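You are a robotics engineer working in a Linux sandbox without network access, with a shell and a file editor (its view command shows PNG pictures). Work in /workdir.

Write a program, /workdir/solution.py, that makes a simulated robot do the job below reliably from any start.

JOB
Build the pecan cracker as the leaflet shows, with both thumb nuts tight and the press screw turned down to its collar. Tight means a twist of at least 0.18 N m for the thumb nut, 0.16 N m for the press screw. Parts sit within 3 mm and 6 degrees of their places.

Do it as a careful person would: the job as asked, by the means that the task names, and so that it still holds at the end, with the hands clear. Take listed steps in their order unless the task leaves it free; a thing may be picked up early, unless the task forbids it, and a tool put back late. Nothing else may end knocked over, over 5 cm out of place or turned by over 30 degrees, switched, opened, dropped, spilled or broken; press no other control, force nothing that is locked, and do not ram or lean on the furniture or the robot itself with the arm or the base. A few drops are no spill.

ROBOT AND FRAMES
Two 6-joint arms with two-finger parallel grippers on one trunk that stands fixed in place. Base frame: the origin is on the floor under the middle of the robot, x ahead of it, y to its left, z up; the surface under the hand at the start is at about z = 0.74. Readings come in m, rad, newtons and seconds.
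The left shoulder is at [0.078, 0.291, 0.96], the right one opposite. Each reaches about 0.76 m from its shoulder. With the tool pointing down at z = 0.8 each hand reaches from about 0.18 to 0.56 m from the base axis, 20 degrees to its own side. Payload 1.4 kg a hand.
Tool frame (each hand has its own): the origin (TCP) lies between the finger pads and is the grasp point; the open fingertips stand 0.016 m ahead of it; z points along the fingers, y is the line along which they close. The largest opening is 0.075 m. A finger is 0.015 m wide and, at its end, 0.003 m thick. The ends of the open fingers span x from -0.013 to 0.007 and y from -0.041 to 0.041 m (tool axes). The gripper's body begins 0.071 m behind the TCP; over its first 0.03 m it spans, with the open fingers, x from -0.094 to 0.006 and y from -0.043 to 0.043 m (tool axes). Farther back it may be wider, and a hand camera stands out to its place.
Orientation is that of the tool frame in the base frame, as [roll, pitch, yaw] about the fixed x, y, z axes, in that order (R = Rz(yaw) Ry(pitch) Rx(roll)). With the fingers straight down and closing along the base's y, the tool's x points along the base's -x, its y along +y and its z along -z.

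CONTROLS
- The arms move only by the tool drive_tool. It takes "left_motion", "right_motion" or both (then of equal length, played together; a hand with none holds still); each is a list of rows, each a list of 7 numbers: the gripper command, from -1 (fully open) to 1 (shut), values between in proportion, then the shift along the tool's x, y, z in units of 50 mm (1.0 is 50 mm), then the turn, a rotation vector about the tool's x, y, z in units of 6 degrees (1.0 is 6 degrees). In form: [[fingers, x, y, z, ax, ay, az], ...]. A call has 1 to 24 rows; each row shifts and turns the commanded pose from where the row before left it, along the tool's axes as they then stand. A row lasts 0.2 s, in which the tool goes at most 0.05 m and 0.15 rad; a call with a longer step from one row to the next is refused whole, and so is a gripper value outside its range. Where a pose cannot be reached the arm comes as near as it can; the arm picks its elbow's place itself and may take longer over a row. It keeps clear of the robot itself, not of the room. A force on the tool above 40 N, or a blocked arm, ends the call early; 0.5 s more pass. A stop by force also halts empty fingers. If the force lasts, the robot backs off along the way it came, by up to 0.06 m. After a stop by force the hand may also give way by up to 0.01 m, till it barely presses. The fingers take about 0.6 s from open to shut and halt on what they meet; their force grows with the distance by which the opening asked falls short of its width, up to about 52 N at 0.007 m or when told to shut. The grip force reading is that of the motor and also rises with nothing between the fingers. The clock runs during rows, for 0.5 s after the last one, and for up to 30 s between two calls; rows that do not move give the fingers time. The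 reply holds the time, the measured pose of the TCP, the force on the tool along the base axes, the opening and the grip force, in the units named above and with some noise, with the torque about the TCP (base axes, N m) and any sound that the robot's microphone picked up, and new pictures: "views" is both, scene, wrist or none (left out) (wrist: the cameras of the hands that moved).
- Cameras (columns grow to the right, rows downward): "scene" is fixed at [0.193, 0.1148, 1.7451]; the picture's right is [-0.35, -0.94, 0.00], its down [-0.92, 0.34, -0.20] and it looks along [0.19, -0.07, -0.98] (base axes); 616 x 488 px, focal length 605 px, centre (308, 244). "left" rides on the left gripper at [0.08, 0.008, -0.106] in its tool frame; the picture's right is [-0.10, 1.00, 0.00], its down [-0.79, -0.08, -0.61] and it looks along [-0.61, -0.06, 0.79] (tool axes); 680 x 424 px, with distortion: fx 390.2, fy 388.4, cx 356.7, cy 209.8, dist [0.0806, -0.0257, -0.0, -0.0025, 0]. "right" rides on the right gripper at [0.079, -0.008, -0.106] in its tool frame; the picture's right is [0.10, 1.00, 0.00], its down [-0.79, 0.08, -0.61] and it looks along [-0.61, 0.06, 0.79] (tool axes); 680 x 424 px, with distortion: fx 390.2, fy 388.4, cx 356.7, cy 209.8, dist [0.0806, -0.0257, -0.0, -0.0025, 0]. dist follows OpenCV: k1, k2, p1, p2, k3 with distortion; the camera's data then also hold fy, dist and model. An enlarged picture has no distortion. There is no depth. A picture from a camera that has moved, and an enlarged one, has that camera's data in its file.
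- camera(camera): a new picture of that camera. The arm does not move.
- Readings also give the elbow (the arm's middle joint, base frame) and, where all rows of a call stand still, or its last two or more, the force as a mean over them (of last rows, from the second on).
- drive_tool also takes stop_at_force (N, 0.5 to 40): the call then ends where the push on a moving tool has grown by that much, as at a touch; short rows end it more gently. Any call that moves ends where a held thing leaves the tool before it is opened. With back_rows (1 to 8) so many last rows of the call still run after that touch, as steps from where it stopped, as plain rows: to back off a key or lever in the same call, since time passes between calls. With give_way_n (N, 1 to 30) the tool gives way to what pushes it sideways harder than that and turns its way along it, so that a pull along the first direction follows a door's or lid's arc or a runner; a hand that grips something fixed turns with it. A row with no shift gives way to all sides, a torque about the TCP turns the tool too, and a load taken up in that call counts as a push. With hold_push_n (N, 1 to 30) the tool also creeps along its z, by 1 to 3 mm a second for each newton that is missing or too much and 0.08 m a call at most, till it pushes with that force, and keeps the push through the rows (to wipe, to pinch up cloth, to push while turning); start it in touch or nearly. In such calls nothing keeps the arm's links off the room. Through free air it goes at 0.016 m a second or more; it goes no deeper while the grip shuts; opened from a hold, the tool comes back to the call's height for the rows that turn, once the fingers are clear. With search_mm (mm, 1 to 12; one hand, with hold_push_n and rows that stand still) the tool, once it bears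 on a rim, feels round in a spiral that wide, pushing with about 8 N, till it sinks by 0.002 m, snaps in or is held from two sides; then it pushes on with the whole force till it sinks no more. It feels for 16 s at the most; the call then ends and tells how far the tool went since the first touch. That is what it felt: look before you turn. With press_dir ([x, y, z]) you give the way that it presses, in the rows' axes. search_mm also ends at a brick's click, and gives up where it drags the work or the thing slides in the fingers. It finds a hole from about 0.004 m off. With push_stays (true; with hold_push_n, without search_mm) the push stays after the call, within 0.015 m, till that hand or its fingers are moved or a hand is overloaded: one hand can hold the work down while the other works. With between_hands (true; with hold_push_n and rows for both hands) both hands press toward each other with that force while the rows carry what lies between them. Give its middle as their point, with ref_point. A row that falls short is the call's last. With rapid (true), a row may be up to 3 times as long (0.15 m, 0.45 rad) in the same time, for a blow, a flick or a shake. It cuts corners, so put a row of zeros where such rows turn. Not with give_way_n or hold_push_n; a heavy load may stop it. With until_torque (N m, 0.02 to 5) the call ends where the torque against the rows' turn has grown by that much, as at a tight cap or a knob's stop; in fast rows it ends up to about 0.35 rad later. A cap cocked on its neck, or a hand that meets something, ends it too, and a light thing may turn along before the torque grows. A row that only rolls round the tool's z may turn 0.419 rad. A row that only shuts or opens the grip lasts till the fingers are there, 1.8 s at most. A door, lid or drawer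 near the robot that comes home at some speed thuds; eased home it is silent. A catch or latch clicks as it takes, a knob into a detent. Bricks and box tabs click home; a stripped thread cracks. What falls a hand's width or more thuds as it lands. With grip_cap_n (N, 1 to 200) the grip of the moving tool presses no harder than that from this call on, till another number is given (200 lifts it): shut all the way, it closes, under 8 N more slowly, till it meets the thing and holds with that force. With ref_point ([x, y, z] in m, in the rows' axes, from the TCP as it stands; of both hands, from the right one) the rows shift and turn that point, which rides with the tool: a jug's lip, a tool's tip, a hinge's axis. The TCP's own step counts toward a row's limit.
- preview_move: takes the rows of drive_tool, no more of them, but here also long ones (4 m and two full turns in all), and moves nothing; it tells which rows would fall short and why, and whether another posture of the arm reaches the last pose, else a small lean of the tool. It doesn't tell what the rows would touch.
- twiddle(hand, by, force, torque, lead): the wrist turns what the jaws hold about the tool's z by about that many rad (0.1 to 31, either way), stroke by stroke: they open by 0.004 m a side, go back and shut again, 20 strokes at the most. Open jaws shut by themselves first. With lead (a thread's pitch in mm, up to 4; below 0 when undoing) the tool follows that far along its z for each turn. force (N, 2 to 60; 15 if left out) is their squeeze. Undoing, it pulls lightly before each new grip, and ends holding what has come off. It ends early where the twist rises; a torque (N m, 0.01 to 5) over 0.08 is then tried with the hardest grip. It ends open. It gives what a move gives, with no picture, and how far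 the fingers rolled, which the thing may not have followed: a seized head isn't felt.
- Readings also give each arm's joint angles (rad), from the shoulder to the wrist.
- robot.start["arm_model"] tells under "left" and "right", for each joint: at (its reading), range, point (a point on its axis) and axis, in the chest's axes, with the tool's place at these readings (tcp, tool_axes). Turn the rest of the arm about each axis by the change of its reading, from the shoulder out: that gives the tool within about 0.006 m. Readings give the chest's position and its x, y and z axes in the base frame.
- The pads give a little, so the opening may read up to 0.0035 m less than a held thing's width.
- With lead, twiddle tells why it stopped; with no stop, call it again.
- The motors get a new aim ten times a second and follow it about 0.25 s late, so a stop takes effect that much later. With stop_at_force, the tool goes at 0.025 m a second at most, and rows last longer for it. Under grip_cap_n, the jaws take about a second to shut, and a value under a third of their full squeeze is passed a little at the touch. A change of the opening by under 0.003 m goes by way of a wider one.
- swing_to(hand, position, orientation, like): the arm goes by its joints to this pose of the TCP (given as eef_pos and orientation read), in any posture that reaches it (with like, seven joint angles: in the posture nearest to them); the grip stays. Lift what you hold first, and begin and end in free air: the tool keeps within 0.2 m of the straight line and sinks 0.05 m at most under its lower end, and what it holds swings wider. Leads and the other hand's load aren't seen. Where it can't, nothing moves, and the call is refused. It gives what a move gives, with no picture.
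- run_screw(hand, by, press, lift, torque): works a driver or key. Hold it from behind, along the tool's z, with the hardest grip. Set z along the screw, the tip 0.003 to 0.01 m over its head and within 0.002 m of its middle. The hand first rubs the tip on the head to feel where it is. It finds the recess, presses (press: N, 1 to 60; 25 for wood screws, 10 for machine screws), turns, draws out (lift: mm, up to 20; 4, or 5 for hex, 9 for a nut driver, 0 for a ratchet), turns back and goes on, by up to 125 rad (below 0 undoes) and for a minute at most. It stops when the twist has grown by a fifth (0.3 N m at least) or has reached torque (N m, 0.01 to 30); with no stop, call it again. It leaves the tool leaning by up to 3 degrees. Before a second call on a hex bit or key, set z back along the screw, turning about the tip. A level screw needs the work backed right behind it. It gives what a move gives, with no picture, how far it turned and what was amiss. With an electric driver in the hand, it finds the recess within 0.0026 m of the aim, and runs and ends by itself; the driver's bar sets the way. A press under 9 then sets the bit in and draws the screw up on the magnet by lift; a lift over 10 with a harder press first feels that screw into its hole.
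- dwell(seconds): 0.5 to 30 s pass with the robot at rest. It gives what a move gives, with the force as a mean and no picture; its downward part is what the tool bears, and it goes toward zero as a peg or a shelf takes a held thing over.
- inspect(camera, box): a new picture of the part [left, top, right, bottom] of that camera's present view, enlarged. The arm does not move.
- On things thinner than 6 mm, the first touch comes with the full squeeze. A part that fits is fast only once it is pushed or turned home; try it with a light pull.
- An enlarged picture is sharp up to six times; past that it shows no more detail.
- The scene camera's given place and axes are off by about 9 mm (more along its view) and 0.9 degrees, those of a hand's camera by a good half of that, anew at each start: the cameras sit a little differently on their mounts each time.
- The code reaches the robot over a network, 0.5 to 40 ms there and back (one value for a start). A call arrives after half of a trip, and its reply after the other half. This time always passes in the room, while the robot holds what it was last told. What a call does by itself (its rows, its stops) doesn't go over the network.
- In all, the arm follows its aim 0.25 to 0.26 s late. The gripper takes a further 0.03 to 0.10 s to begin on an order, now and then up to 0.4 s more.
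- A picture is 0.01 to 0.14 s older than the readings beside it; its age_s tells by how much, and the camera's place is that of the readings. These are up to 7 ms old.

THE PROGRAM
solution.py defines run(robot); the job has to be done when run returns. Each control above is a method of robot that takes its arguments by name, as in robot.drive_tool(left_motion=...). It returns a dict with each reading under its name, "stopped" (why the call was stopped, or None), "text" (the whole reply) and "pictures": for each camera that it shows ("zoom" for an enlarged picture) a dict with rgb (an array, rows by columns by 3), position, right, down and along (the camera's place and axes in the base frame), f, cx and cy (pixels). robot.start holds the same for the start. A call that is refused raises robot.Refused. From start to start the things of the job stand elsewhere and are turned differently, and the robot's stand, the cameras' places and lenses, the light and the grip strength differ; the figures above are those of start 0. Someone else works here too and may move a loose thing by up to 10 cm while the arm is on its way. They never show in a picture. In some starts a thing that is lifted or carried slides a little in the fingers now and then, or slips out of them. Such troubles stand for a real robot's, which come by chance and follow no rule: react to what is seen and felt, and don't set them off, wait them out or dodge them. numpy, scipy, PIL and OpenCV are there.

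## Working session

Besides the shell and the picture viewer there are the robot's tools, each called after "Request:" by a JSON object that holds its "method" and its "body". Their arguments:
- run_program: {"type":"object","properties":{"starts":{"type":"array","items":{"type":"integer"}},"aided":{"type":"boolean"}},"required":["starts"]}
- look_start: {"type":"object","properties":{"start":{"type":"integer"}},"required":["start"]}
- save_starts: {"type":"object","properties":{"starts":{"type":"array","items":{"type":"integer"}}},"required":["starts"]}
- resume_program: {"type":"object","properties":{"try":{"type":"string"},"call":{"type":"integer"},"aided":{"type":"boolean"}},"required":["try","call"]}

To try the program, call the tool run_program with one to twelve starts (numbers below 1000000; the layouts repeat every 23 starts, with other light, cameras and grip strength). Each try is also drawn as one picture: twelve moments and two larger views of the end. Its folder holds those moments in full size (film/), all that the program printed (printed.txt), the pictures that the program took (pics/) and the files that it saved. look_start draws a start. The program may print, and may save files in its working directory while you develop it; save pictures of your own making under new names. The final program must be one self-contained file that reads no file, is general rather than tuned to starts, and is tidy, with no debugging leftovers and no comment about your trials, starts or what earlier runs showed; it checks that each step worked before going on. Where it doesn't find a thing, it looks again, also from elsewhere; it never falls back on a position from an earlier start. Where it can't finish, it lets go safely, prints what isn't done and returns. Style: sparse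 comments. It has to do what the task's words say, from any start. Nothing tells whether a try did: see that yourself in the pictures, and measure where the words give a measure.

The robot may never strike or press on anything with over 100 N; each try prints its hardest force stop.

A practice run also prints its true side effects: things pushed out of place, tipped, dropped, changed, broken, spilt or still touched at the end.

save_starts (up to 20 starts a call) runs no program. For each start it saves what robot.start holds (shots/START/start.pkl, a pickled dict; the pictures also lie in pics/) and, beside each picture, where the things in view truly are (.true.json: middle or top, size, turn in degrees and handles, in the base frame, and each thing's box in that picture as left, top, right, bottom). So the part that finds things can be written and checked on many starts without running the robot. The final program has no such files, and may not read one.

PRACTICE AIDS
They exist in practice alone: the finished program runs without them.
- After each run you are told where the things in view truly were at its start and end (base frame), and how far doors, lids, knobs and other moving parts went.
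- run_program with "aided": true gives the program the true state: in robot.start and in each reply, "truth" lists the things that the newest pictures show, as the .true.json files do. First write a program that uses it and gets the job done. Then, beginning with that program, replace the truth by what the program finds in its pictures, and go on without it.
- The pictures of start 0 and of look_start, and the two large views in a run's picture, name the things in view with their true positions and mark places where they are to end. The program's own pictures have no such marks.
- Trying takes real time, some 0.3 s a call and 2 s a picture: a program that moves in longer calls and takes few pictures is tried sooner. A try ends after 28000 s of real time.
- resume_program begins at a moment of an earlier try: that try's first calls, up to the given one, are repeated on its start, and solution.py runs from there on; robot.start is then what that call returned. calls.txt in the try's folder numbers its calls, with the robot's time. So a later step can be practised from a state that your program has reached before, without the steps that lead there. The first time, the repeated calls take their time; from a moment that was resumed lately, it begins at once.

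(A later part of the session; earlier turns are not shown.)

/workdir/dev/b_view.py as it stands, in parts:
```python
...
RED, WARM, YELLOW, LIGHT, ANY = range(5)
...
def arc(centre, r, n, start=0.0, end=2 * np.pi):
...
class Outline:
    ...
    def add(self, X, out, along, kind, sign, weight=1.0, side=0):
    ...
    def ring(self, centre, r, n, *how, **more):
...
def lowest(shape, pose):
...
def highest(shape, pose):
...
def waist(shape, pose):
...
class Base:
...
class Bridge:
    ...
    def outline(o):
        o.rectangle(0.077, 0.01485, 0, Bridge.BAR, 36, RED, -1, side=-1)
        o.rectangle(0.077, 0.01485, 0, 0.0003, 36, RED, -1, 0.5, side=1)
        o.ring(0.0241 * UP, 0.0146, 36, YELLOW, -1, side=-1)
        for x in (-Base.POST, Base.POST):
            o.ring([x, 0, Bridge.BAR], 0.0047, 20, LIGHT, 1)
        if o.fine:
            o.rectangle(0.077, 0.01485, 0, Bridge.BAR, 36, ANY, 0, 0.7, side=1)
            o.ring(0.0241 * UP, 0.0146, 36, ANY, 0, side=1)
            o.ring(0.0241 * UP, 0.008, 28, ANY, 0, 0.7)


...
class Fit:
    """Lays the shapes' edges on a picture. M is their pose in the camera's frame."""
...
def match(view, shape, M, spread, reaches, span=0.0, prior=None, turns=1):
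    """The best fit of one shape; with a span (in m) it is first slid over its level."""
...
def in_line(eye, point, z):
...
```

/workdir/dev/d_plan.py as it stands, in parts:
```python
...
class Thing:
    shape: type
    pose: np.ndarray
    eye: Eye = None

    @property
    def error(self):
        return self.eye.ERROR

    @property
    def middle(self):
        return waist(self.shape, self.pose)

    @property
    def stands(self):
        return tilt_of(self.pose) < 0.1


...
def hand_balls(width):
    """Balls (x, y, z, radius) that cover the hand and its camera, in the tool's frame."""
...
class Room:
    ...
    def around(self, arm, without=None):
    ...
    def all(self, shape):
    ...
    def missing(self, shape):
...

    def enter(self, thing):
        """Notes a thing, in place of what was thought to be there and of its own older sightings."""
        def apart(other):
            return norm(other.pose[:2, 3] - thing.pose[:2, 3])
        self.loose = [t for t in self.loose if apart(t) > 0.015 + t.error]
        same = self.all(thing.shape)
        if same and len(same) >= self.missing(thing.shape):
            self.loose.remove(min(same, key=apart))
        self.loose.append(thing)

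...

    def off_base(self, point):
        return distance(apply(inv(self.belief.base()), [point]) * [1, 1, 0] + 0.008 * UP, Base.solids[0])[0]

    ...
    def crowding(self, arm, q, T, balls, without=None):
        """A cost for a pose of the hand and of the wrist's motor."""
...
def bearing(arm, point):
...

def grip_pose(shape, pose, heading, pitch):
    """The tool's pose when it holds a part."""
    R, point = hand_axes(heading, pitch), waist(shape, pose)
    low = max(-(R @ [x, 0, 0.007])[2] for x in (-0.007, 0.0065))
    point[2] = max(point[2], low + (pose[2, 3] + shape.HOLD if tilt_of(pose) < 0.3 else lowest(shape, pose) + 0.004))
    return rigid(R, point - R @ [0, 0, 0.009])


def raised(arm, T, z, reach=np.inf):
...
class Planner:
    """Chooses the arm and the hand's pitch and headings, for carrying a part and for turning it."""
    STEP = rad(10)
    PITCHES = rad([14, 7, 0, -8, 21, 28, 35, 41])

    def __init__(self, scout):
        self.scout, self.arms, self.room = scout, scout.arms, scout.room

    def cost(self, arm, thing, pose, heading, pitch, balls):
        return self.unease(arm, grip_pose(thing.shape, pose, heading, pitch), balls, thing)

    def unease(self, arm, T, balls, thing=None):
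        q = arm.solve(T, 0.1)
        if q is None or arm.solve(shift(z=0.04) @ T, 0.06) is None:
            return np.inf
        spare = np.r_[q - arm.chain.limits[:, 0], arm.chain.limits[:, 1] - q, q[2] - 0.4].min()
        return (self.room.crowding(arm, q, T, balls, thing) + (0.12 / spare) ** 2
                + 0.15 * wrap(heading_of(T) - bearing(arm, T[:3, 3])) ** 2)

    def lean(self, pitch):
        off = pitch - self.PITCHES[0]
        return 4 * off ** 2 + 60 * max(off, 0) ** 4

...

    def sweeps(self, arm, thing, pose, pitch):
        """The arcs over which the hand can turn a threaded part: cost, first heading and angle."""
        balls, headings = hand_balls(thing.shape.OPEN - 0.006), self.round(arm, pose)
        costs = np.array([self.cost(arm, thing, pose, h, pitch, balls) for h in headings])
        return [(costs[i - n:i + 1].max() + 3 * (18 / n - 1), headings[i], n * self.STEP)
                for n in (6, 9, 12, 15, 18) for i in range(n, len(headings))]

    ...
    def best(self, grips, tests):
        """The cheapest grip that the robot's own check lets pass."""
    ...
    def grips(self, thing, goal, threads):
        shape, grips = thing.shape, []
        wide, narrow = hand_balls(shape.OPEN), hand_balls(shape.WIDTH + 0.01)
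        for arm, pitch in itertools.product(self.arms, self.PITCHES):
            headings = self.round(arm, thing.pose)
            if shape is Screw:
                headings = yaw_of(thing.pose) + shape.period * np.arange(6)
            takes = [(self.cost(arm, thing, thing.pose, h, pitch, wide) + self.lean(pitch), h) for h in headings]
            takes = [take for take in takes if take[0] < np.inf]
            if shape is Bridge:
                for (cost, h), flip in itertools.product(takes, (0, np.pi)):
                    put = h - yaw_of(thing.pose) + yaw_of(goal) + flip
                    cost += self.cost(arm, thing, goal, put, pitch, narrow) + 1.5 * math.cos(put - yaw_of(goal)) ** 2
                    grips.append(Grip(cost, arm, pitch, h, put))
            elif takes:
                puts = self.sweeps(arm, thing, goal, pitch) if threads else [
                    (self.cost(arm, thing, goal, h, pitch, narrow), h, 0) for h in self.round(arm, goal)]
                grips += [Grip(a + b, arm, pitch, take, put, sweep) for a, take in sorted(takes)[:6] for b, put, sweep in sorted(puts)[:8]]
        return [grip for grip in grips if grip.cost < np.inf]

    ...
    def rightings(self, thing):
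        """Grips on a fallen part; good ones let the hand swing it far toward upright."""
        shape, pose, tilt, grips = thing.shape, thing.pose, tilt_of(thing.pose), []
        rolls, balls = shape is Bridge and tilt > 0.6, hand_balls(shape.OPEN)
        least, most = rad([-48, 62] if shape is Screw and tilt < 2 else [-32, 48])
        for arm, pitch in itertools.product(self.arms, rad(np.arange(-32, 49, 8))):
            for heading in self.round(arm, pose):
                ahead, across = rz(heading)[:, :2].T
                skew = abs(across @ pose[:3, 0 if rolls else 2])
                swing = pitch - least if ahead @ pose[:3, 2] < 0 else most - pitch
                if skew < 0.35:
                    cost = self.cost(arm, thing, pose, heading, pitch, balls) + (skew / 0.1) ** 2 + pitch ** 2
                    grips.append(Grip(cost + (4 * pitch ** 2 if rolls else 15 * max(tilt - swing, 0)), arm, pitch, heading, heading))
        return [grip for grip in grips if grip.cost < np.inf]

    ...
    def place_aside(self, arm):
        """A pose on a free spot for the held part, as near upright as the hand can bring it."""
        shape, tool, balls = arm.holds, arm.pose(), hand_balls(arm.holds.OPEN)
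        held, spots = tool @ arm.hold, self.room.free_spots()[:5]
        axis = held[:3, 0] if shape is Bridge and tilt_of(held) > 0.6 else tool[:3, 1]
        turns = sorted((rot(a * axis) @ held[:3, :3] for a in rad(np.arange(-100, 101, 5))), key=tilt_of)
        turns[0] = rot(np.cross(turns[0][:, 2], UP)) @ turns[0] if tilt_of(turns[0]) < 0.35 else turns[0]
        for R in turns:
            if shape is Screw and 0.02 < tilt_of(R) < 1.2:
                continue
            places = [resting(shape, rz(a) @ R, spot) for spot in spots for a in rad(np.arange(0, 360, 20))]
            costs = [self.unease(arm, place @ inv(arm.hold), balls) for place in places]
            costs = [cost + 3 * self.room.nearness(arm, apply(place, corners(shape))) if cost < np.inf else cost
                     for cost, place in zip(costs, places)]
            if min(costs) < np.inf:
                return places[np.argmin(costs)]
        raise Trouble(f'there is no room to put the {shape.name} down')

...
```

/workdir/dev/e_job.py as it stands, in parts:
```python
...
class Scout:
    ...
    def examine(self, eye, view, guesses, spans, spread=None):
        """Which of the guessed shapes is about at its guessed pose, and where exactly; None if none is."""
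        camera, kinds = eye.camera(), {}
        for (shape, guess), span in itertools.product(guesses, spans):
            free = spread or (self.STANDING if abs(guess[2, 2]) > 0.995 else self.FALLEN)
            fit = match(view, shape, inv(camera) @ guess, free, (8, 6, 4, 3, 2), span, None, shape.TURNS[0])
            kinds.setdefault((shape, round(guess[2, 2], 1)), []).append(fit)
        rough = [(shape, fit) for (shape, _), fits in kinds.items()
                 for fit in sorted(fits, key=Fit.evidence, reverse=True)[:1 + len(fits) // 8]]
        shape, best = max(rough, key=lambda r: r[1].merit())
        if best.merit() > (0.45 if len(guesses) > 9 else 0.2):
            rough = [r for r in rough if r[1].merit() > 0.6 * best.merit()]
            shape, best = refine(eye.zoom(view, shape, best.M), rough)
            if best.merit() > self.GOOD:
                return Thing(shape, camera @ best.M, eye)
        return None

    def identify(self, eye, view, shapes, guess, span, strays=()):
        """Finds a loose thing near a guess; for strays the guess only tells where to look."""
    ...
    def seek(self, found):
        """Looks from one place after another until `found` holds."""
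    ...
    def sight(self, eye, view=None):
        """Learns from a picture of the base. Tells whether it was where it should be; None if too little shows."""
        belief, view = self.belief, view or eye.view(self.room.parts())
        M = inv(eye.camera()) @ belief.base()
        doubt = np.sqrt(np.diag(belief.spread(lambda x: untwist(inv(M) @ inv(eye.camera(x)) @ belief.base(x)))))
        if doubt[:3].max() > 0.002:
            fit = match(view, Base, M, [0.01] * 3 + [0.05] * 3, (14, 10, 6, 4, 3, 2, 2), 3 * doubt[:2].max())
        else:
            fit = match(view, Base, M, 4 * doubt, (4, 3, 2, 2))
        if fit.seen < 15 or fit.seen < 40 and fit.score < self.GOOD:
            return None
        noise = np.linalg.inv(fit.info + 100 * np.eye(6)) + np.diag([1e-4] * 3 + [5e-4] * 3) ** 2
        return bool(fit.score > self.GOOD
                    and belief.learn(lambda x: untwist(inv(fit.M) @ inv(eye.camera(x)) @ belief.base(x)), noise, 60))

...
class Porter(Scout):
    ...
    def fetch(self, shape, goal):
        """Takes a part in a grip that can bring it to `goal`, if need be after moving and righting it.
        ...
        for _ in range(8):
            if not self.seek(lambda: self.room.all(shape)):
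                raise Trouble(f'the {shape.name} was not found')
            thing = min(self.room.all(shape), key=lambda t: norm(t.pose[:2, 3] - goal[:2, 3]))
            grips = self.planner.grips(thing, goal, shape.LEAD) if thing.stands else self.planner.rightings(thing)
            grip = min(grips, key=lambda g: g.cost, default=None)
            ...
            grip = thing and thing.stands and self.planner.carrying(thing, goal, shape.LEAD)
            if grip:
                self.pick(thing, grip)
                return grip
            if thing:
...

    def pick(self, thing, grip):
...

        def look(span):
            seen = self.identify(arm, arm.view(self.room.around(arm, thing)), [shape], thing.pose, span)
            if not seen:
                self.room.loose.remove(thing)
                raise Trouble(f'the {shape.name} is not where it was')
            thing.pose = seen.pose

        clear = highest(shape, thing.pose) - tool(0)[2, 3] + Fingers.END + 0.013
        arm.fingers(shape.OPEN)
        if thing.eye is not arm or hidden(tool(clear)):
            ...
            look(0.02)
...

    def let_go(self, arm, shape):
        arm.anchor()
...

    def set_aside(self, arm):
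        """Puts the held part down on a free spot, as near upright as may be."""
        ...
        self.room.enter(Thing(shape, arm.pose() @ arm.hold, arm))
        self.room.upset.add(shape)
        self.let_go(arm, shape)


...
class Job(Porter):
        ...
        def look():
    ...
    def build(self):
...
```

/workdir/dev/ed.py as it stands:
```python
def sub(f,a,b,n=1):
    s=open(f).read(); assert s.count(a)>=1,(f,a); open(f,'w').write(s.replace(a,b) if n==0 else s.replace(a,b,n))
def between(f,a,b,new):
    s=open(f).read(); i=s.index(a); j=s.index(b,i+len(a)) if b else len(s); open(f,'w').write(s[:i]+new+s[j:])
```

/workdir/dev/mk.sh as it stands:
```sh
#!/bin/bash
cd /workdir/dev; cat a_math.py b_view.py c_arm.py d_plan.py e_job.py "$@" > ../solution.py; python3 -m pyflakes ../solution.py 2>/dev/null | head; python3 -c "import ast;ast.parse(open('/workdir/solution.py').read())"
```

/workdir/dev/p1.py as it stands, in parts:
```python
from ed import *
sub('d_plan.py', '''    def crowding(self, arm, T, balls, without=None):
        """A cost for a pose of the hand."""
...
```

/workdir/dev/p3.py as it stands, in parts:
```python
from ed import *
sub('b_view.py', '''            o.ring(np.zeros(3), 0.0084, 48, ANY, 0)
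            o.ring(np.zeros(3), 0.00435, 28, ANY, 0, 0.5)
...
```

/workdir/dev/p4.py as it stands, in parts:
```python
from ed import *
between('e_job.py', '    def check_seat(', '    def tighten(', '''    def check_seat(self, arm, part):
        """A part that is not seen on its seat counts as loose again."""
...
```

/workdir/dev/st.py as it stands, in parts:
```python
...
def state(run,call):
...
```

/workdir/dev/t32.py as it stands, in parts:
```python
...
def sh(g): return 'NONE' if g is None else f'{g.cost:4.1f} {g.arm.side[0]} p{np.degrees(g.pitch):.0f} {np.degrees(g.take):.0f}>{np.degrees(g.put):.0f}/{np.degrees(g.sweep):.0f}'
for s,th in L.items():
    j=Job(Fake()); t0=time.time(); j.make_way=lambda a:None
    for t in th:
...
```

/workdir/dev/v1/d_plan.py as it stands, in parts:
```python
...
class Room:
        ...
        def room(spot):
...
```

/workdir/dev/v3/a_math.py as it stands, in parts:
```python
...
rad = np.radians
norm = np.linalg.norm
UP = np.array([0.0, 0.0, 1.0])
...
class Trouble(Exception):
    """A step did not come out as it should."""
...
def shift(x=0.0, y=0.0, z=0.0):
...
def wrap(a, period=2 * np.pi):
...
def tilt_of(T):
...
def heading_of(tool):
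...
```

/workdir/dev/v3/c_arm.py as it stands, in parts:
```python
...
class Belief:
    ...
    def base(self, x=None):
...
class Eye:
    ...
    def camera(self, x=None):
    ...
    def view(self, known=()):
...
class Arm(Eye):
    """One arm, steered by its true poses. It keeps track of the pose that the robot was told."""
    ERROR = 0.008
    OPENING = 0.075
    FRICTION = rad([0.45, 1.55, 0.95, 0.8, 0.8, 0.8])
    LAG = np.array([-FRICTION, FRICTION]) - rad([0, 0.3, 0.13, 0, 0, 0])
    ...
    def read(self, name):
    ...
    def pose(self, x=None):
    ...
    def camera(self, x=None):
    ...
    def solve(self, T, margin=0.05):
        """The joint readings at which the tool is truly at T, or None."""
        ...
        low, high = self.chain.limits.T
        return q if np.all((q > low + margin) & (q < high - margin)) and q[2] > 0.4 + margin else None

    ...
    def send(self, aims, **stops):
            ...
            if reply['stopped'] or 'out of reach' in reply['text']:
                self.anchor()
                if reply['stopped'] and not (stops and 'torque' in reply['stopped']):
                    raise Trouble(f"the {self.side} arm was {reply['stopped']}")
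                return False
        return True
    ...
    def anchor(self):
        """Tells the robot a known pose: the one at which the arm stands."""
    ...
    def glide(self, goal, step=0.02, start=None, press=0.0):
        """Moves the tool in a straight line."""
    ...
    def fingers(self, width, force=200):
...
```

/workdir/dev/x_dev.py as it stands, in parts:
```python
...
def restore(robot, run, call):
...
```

View /tmp/m.png

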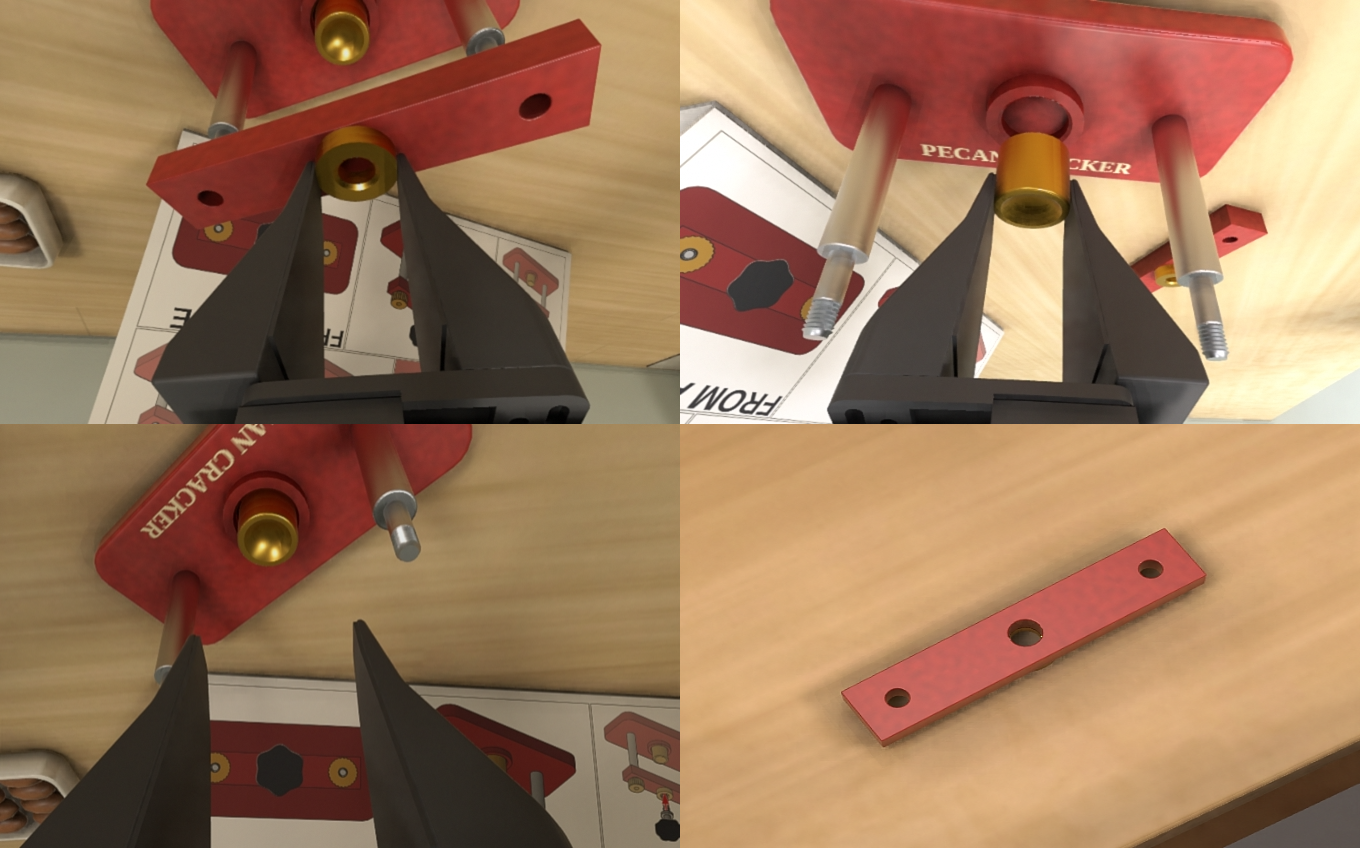

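```bash
cd /workdir/dev; cat > p5.py <<'E'
from ed import *
# reach margin
between('d_plan.py', '    def unease(', '    def lean(', '''    def unease(self, arm, T, balls, thing=None):
        q, above = arm.solve(T, 0.1), arm.solve(shift(z=0.055) @ T, 0.06)
        if q is None or above is None:
            return np.inf
        spare = np.r_[q - arm.chain.limits[:, 0], arm.chain.limits[:, 1] - q].min()
        return (self.room.crowding(arm, q, T, balls, thing) + (0.12 / spare) ** 2 + (0.35 / (above[2] - Arm.STRAIGHT)) ** 2
                + 0.15 * wrap(heading_of(T) - bearing(arm, T[:3, 3])) ** 2)

''')
sub('c_arm.py', 'q[2] > 0.4 + margin', 'q[2] > self.STRAIGHT + margin')
sub('c_arm.py', '    OPENING = 0.075\n', '    OPENING, STRAIGHT = 0.075, 0.4\n')
# a part that left the tool
sub('c_arm.py', '''                self.anchor()
                if reply['stopped'] and not''', '''                self.anchor()
                if 'left the tool' in reply['text']:
                    self.holds = None
                if reply['stopped'] and not''')
# wider second search
sub('e_job.py', '''        if doubt[:3].max() > 0.002:
            fit = match(view, Base, M, [0.01] * 3 + [0.05] * 3, (14, 10, 6, 4, 3, 2, 2), 3 * doubt[:2].max())
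        else:
            fit = match(view, Base, M, 4 * doubt, (4, 3, 2, 2))
''', '''        fits = [match(view, Base, M, 4 * doubt, (4, 3, 2, 2))] if doubt[:3].max() < 0.002 else []
        if not fits or fits[0].score < 0.7:
            fits.append(match(view, Base, M, [0.01] * 3 + [0.05] * 3, (14, 10, 6, 4, 3, 2, 2), 3 * doubt[:2].max()))
        fit = max(fits, key=Fit.evidence)
''')
# sure and doubtful sightings
sub('d_plan.py', '''    eye: Eye = None
''', '''    eye: Eye = None
    sure: bool = True
''')
between('d_plan.py', '    def enter(', '    def off_base(', '''    def known(self, shape):
        return sum(t.sure for t in self.all(shape))

    def enter(self, thing):
        """Notes a thing, in place of what was thought to be there and of its own older sightings."""
        def apart(other):
            return norm(other.middle[:2] - thing.middle[:2])
        if thing.sure or self.known(thing.shape) < self.missing(thing.shape):
            self.loose = [t for t in self.loose if apart(t) > 0.015 + t.error or t.sure > thing.sure]
            same = self.all(thing.shape)
            if same and len(same) >= self.missing(thing.shape):
                self.loose.remove(min(same, key=lambda t: (t.sure, apart(t))))
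            self.loose.append(thing)

    def explains(self, shapes, guess, eye):
        """Whether a suspect is just a thing that is known as well or better, a piece of one, or print on the leaflet."""
        lens, point = eye.camera()[:3, 3], waist(shapes[0], guess)
        for t in self.loose:
            apart = norm(in_line(lens, point, t.middle[2]) - t.middle)
            if t.sure and t.shape in shapes and t.error <= eye.ERROR and apart < 0.6 * t.shape.radius + eye.ERROR / 2:
                return True
            if t.sure and t.shape is Bridge and Nut in shapes and apart < 0.02:
                return True
        if self.strays & set(shapes) and point[0] > np.interp(point[1], self.YS, self.wall) + 0.02:
            return True
        return self.has_base and self.off_base(point) < 0 and (shapes == [Bridge] or not self.strays & set(shapes))

''')
sub('e_job.py', 'return Thing(shape, camera @ best.M, eye)', 'return Thing(shape, camera @ best.M, eye, len(guesses) < 10 or best.score > 0.75 and best.seen > 70)')
sub('e_job.py', '''            if not self.seek(lambda: self.room.all(shape)):
                raise Trouble(f'the {shape.name} was not found')
            thing = min(self.room.all(shape), key=lambda t: norm(t.pose[:2, 3] - goal[:2, 3]))
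''', '''            if not self.seek(lambda: self.room.known(shape)) and not self.room.all(shape):
                raise Trouble(f'the {shape.name} was not found')
            thing = min(self.room.all(shape), key=lambda t: (not t.sure, norm(t.pose[:2, 3] - goal[:2, 3])))
''')
sub('e_job.py', '''            if grip:
                self.pick(thing, grip)''', '''            if grip and (grip.pitch < Planner.STEEP or not shape.LEAD or shape in self.room.upset):
                self.pick(thing, grip)''')
sub('d_plan.py', '    STEP = rad(10)\n', '    STEP, STEEP = rad([10, 30])\n')
# the underside of the bridge
sub('b_view.py', '''            o.ring([x, 0, Bridge.BAR], 0.0047, 20, LIGHT, 1)
''', '''            o.ring([x, 0, Bridge.BAR], 0.0047, 20, LIGHT, 1)
        if o.eye[2] < 0:
            for x, r in ((-Base.POST, 0.0047), (0, 0.0075), (Base.POST, 0.0047)):
                o.ring([x, 0, 0], r, 20, ANY, 0)
''')
# rolling the bridge
sub('d_plan.py', '''lowest(shape, pose) + 0.004))
''', '''lowest(shape, pose) + 0.004))
    if rolls(shape, pose):
        point[2] = low + highest(shape, pose) - 0.007
''')
sub('d_plan.py', 'def grip_pose(', '''def rolls(shape, pose):
    """Whether a part can only be righted by rolling it over, in a shallow grip."""
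    return shape is Bridge and tilt_of(pose) > 0.6


def grip_pose(''')
sub('d_plan.py', "rolls, balls = shape is Bridge and tilt > 0.6, hand_balls(shape.OPEN)", "rolled, balls = rolls(shape, pose), hand_balls(shape.OPEN)")
sub('d_plan.py', "0 if rolls else 2", "0 if rolled else 2")
sub('d_plan.py', "pitch ** 2 if rolls else", "pitch ** 2 if rolled else")
sub('d_plan.py', "held[:3, 0] if shape is Bridge and tilt_of(held) > 0.6 else", "held[:3, 0] if rolls(shape, held) else")
sub('d_plan.py', "hand_balls(arm.holds.OPEN)", "hand_balls(arm.width + 0.008)")
between('e_job.py', '    def let_go(', '    def set_aside(', '''    def let_go(self, arm, way=UP):
        arm.anchor()
        arm.holds = None
        arm.fingers(arm.width + 0.014)
        arm.glide(shift(*0.03 * way) @ arm.pose(), 0.006)

''')
sub('e_job.py', '''        self.room.upset.add(shape)
        self.let_go(arm, shape)''', '''        self.room.upset.add(shape)
        self.let_go(arm, -arm.pose()[:3, 2])''')
sub('e_job.py', 'self.let_go(arm, shape)', 'self.let_go(arm)', 0)
# the last look before the grip may fail
between('e_job.py', '        def look(span):', '        clear = highest', '''        def look(span):
            seen = self.identify(arm, arm.view(self.room.around(arm, thing)), [shape], thing.pose, span)
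            if seen:
                thing.pose = seen.pose
            elif span:
                self.room.loose.remove(thing)
                raise Trouble(f'the {shape.name} is not where it was')

''')
E
python3 p5.py; sed -i 's/^j=Job(Fake())$//; /^for x,y,h,p in j.TOUR/d' t32.py; time python3 t32.py
```

```text
0  6.3 l p21 -50>-16/0 |  1.5 l p21 14>-13/0 |  5.9 l p21 -54>37/150 [ 4.6 l p21 37>37/150] |  4.5 l p14 -88>71/180 [ 3.4 l p14 71>71/180] |  4.6 l p21 297>24/120 [ 4.2 l p21 24>24/120] 19s
1  6.4 l p14 -72>5/0 |  1.7 l p21 39>-1/0 |  3.8 l p14 -74>60/180 [ 3.3 l p14 60>60/180] |  4.8 r p21 55>116/150 [ 4.3 r p21 116>116/150] |  6.4 r p35 407>102/120 [ 4.4 l p21 15>15/120] 19s
2  5.6 l p21 11>12/0 |  2.0 l p14 92>282/0 |  4.4 l p7 -70>78/180 [ 3.4 l p14 78>78/180] |  4.2 l p14 -73>84/180 [ 3.8 l p14 84>84/180] |  3.7 l p21 12>82/180 [ 2.8 l p14 72>72/180] 20s
3  9.8 l p-8 -17>35/0 |  2.0 l p14 -49>41/0 | 14.4 l p-8 -28>56/60 [ 3.2 r p14 140>140/180] |  3.7 r p14 14>124/180 [ 3.2 r p14 124>124/180] |  6.5 r p7 330>122/180 [ 2.6 r p14 132>132/180] 18s
4  6.1 r p21 76>51/0 |  1.8 l p21 88>316/0 |  4.9 l p21 -80>41/150 [ 4.3 l p21 41>41/150] |  5.7 l p28 -73>35/120 [ 5.4 l p28 35>35/120] |  8.3 r p35 39>91/90 [ 4.3 l p21 28>28/120] 17s
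5  6.5 r p14 77>-8/0 |  2.2 r p21 68>345/0 |  5.1 r p14 79>115/180 [ 3.3 r p14 115>115/180] | 14.3 l p41 -157>26/150 [ 3.6 r p14 128>128/180] |  3.0 r p14 317>112/180 [ 2.7 r p14 112>112/180] 18s
6  6.6 l p21 -63>-36/0 |  1.6 l p21 6>326/0 |  5.4 l p21 -80>27/120 [ 5.0 l p21 27>27/120] | 13.6 l p41 -24>31/120 [ 5.5 l p28 41>41/120] | 12.5 r p41 32>71/60 [ 4.6 l p28 34>34/120] 12s
7  5.6 l p21 54>-44/0 |  2.1 l p14 -73>50/0 |  5.6 l p21 -35>69/180 [ 3.4 l p14 69>69/180] |  5.1 l p14 -63>64/180 [ 4.1 l p14 64>64/180] |  5.5 l p28 310>66/180 [ 2.9 l p14 66>66/180] 16s
8  6.2 l p21 16>-50/0 |  2.7 l p21 42>-11/0 |  7.0 l p28 -97>43/150 [ 3.9 l p14 63>63/180] | 11.8 r p41 87>82/90 [11.2 r p41 82>82/90] |  7.1 l p28 298>10/90 [ 6.8 l p35 30>30/120] 11s
9  6.5 l p21 -89>-63/0 |  2.6 r p21 64>78/0 |  4.4 r p14 84>135/180 [ 3.5 l p14 50>50/180] |  5.7 r p28 61>119/180 [ 3.3 r p14 119>119/180] |  3.8 r p21 317>107/150 [ 4.2 r p21 77>77/120] 21s
10  6.8 r p28 58>66/0 |  2.9 l p28 10>295/0 |  5.0 l p21 -65>39/150 [ 4.4 l p21 39>39/150] | 14.2 l p41 -97>-0/60 [13.6 r p41 61>61/60] | 12.5 r p35 441>66/60 [ 8.4 l p41 29>29/120] 14s
11  7.0 l p35 -14>-93/0 |  4.2 r p35 16>77/0 |  4.1 r p14 -63>120/180 [ 3.4 r p14 120>120/180] |  4.2 r p21 22>113/180 [ 3.6 r p14 113>113/180] |  7.6 r p35 -11>116/180 [ 2.8 r p14 116>116/180] 11s
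real	3m17.338s
user	3m16.690s
sys	0m0.080s
```

```bash
cd /workdir/dev; python3 - <<'E'
exec(open('/workdir/dev/st.py').read())
L=log('030_start6')['log']
for i in (404,405,406,407,427,428,429,430):
    e=L[i-1]; a=e['arms']['left']; r=e['r']; nut=[t for t in r['truth'] if t['name']=='thumb nut']
    print(i,e['name'],'true',a['pose'][:3,3]*1e3,'read',np.array(r['left_eef_pos'])*1e3,'aim',a['aim'][:3,3]*1e3,np.degrees(a['q']),r['left_contact_force'],r['clock'])
print(L[428]['r']['text'][-700:])
j=state('030_start6',409); print(j.belief.base()@shift(.06,0,.1135))
E
grep -A4 "^ 4[6-9][0-9].*\(plan\|start_thread\)" ../runs/030_start6/trace.txt | cut -c1-210 | head -40
```

```text
404 drive_tool true [521.25 132.47 874.84] read [524.4 135.4 869.9] aim [529.71 135.58 892.36] [ 29.27  45.89  69.63  54.54 133.52  77.51] [-4.8, 3.2, 2.0] 815.9
405 drive_tool true [521.34 132.28 874.15] read [525.  136.5 869.5] aim [523.48 136.92 857.01] [ 29.13  47.22  67.22  57.18 133.61  78.99] [-7.2, 4.9, 2.3] 817.0
406 drive_tool true [536.82 137.23 869.46] read [539.8 141.5 873.6] aim [523.32 138.38 853.93] [  7.05  57.05  50.11  72.07  40.21 -89.36] [-9.8, -2.6, 1.4] 822.0
407 drive_tool true [530.37 140.38 883.46] read [533.7 144.9 888.5] aim [529.5  151.15 854.73] [  6.91  56.06  48.38  76.19  40.78 -90.16] [-1.6, -1.0, -4.1] 823.8
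427 drive_tool true [520.96 134.57 878.82] read [524.3 138.2 873.7] aim [527.72 139.5  885.03] [ 29.86  46.7   68.17  56.83 136.43  79.42] [-2.9, 2.4, 3.0] 859.5
428 drive_tool true [521.03 134.44 878.47] read [524.8 139.2 873.3] aim [523.03 139.09 860.21] [ 29.73  46.71  68.25  56.7  136.43  79.41] [2.0, -3.0, 5.9] 860.6
429 drive_tool true [545.69 141.08 867.6 ] read [548.6 145.6 871.9] aim [519.45 140.8  852.09] [  6.23  57.61  49.81  70.48  39.37 -90.12] [-8.4, -2.5, 0.7] 865.6
430 drive_tool true [531.73 140.31 881.05] read [534.5 142.6 886.7] aim [531.9  149.47 858.14] [  6.46  56.81  48.37  76.05  38.3  -90.89] [1.5, 0.0, -4.0] 867.4
ce: [-8.4, -2.5, 0.7]
left_torque: [0.09, -0.05, 0.1]
left_gripper_width: 0.0259
left_gripper_force: 57.9
left_joint angles: [0.108, 1.005, 0.0, 0.869, 1.23, 0.688, -1.573]
left_elbow: [0.3046, 0.2761, 1.1028]
right_eef_pos: [0.2185, -0.4773, 0.9593]
right_orientation: [-3.107, 0.039, 2.384]
right_contact_force: [0.2, -0.7, 0.4]
right_torque: [-0.01, -0.03, -0.01]
right_gripper_width: 0.0749
right_gripper_force: 0.0
right_joint angles: [-0.808, 0.003, 0.0, 1.901, 1.199, 1.604, -0.051]
right_elbow: [0.0738, -0.3173, 1.2251]
left joints allow a turn about the tool's z of: [0.349, -0.524]
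chest position: [-0.0, 0.0002, 0.96]
chest axes: [[1.0, 0.0, -0.0001], [0.0, 1.0, 0.0], [0.0001, 0.0, 1.0]]
[[ 0.56 -0.83  0.    0.53]
 [ 0.83  0.56  0.    0.14]
 [ 0.    0.    1.    0.85]
 [ 0.    0.    0.    1.  ]]
 483   start_thread left T[525. 133. 875.] . 2.094
 484    trace 15 True [ 61.36   2.34 131.83] h-69 lag [-0.52  2.72 -0.75  1.67 -1.01 -1.23] F [-9.9, 2.0, 2.4] T [0.11, -0.15, 0.12] w 26.3/57.7
 486   let_go left Nut
 489  KEPT 489
 489  tighten Nut[ 60.    0.  113.5] 0.060
 490   plan Grip(4.6 left p21 take51 put51 sw120)
 491   overlook left . 0.882
 495   sight left 0.94/144 True s3.4 [-0.32  0.91 -0.88  0.04  0.04 -0.01] | cracker base err [-3.45 -0.48  0.86] tilt 0 yaw -1.0
 498    sight left 1.00/17 True s0.6 [ 0.63 -0.14  0.04  0.01 -0.   -0.  ] 
 499    exam left Nut:0.78/242 Nut:0.85/242 OK [525.83 135.47 853.63] d [-1.28  0.2  -0.25  0.24  0.4  11.96] | thumb nut err [-4.11 -0.56  0.13] tilt 0 yaw 0.9
```

```bash
cd /workdir/dev; cat > p6.py <<'E'
from ed import *
sub('d_plan.py', '''    def cost(self, arm, thing, pose, heading, pitch, balls):
        return self.unease(arm, grip_pose(thing.shape, pose, heading, pitch), balls, thing)

    def unease(self, arm, T, balls, thing=None):
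        q, above = arm.solve(T, 0.1), arm.solve(shift(z=0.055) @ T, 0.06)
''', '''    def cost(self, arm, thing, pose, heading, pitch, balls, slide=0.0):
        return self.unease(arm, grip_pose(thing.shape, pose, heading, pitch), balls, thing, slide)

    def unease(self, arm, T, balls, thing=None, slide=0.0):
        """A cost for a pose of the hand, which also needs reach to spare above it."""
        q, above = arm.solve(T, 0.1), arm.solve(shift(z=0.035 + slide) @ T, 0.06)
''')
sub('d_plan.py', '''    def sweeps(self, arm, thing, pose, pitch):
        """The arcs over which the hand can turn a threaded part: cost, first heading and angle."""''', '''    def sweeps(self, arm, thing, pose, pitch, slide=0.0):
        """The arcs over which the hand can turn a threaded part: cost, first heading and angle.
        A steep hand strays from a long arc."""''')
sub('d_plan.py', "self.cost(arm, thing, pose, h, pitch, balls) for h in headings])", "self.cost(arm, thing, pose, h, pitch, balls, slide) for h in headings])")
sub('d_plan.py', "for n in (6, 9, 12, 15, 18) for i", "for n in (6, 9, 12, 15, 18)[:2 if pitch > self.STEEP else 5] for i")
sub('d_plan.py', '''        shape, grips = thing.shape, []
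''', '''        shape, grips, slide = thing.shape, [], thing.shape.TOUCH - thing.shape.REST - 0.005
''')
sub('d_plan.py', "self.cost(arm, thing, goal, put, pitch, narrow) + 1.5", "self.cost(arm, thing, goal, put, pitch, narrow, slide) + 1.5")
sub('d_plan.py', "self.sweeps(arm, thing, goal, pitch) if threads", "self.sweeps(arm, thing, goal, pitch, slide) if threads")
sub('d_plan.py', "(self.cost(arm, thing, goal, h, pitch, narrow), h, 0)", "(self.cost(arm, thing, goal, h, pitch, narrow, slide), h, 0)")
E
python3 p6.py; sed -i 's/^for s,th in L.items():/for s,th in L.items():\n    if sys.argv[1:] and str(s) not in sys.argv[1:]: continue/; s/^exec(open(.ld.py.).read())/import sys\nexec(open("ld.py").read())/' t32.py; time python3 t32.py 3 5 6 8 10
cat > e18.py <<'E'
def run(robot):
    job = restore(robot, '030_start8', 202); job.todo = job.todo[:1]; job.build()
E
./mk.sh x_dev.py e18.py
```

```text
3  9.7 l p-8 -17>35/0 |  2.0 l p14 -49>41/0 |  8.4 l p-8 -28>36/180 [ 3.1 r p14 140>140/180] |  3.6 r p14 14>124/180 [ 3.2 r p14 124>124/180] |  6.5 r p7 330>122/180 [ 2.6 r p14 122>122/180] 20s
5  6.5 r p14 77>-8/0 |  2.1 r p21 68>345/0 |  5.1 r p14 79>115/180 [ 3.3 r p14 115>115/180] |  8.7 r p0 65>108/180 [ 3.6 r p14 128>128/180] |  3.0 r p14 317>112/180 [ 2.6 r p14 112>112/180] 24s
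6  6.5 l p21 -63>-36/0 |  1.6 l p21 6>326/0 |  4.8 l p21 -80>37/150 [ 4.4 l p21 37>37/150] | 14.4 l p41 -24>31/90 [ 5.3 l p21 41>41/120] | 12.5 r p41 32>71/60 [ 4.3 l p21 34>34/120] 13s
8  6.2 l p21 16>-50/0 |  2.7 l p21 42>-11/0 |  6.8 l p28 -97>63/180 [ 3.7 l p7 73>73/180] | 11.2 r p41 87>82/90 [10.6 r p41 82>82/90] |  7.2 l p28 298>10/90 [ 6.5 l p28 30>30/120] 12s
10  6.7 r p28 58>66/0 |  2.9 l p28 10>295/0 |  4.5 l p14 -65>59/180 [ 3.9 l p14 59>59/180] | 12.5 l p35 -87>-0/60 [11.9 l p35 -0>-0/60] | 12.5 r p35 441>66/60 [ 8.3 l p28 -1>-1/60] 16s
real	1m25.906s
user	1m24.844s
sys	0m0.123s
```

Request:
{"method": "resume_program", "body": {"try": "030_start8", "call": 202, "aided": true}}

```text
start 8: the program ran to its end; ended at 454 s after 53 calls; force stops 0; side effects: none; picture: runs/031_start8/film.png
truly, at the start (base frame, m): cracker base middle [0.505, 0.046, 0.798], turned -53.0 degrees; anvil cup middle [0.453, 0.41, 0.753], turned 97.0 degrees; cracker bridge middle [0.504, 0.312, 0.752], turned 0.0 degrees; thumb nut middle [0.272, -0.236, 0.748], turned 123.0 degrees; thumb nut middle [0.373, -0.032, 0.748], turned 140.0 degrees; press screw middle [0.343, -0.102, 0.777], turned 148.0 degrees; oak block middle [0.393, -0.124, 0.76], turned -82.0 degrees
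truly, at the end (base frame, m): cracker base middle [0.505, 0.046, 0.798], turned -53.0 degrees; anvil cup middle [0.505, 0.047, 0.771], turned 31.0 degrees; cracker bridge middle [0.504, 0.047, 0.843], turned -53.0 degrees; thumb nut middle [0.272, -0.236, 0.748], turned 123.0 degrees; thumb nut middle [0.373, -0.032, 0.748], turned 140.0 degrees; press screw middle [0.343, -0.102, 0.777], turned 148.0 degrees; berry sprig middle [0.538, 0.706, 0.786], turned -90.0 degrees; oak block middle [0.393, -0.124, 0.76], turned -82.0 degrees
```

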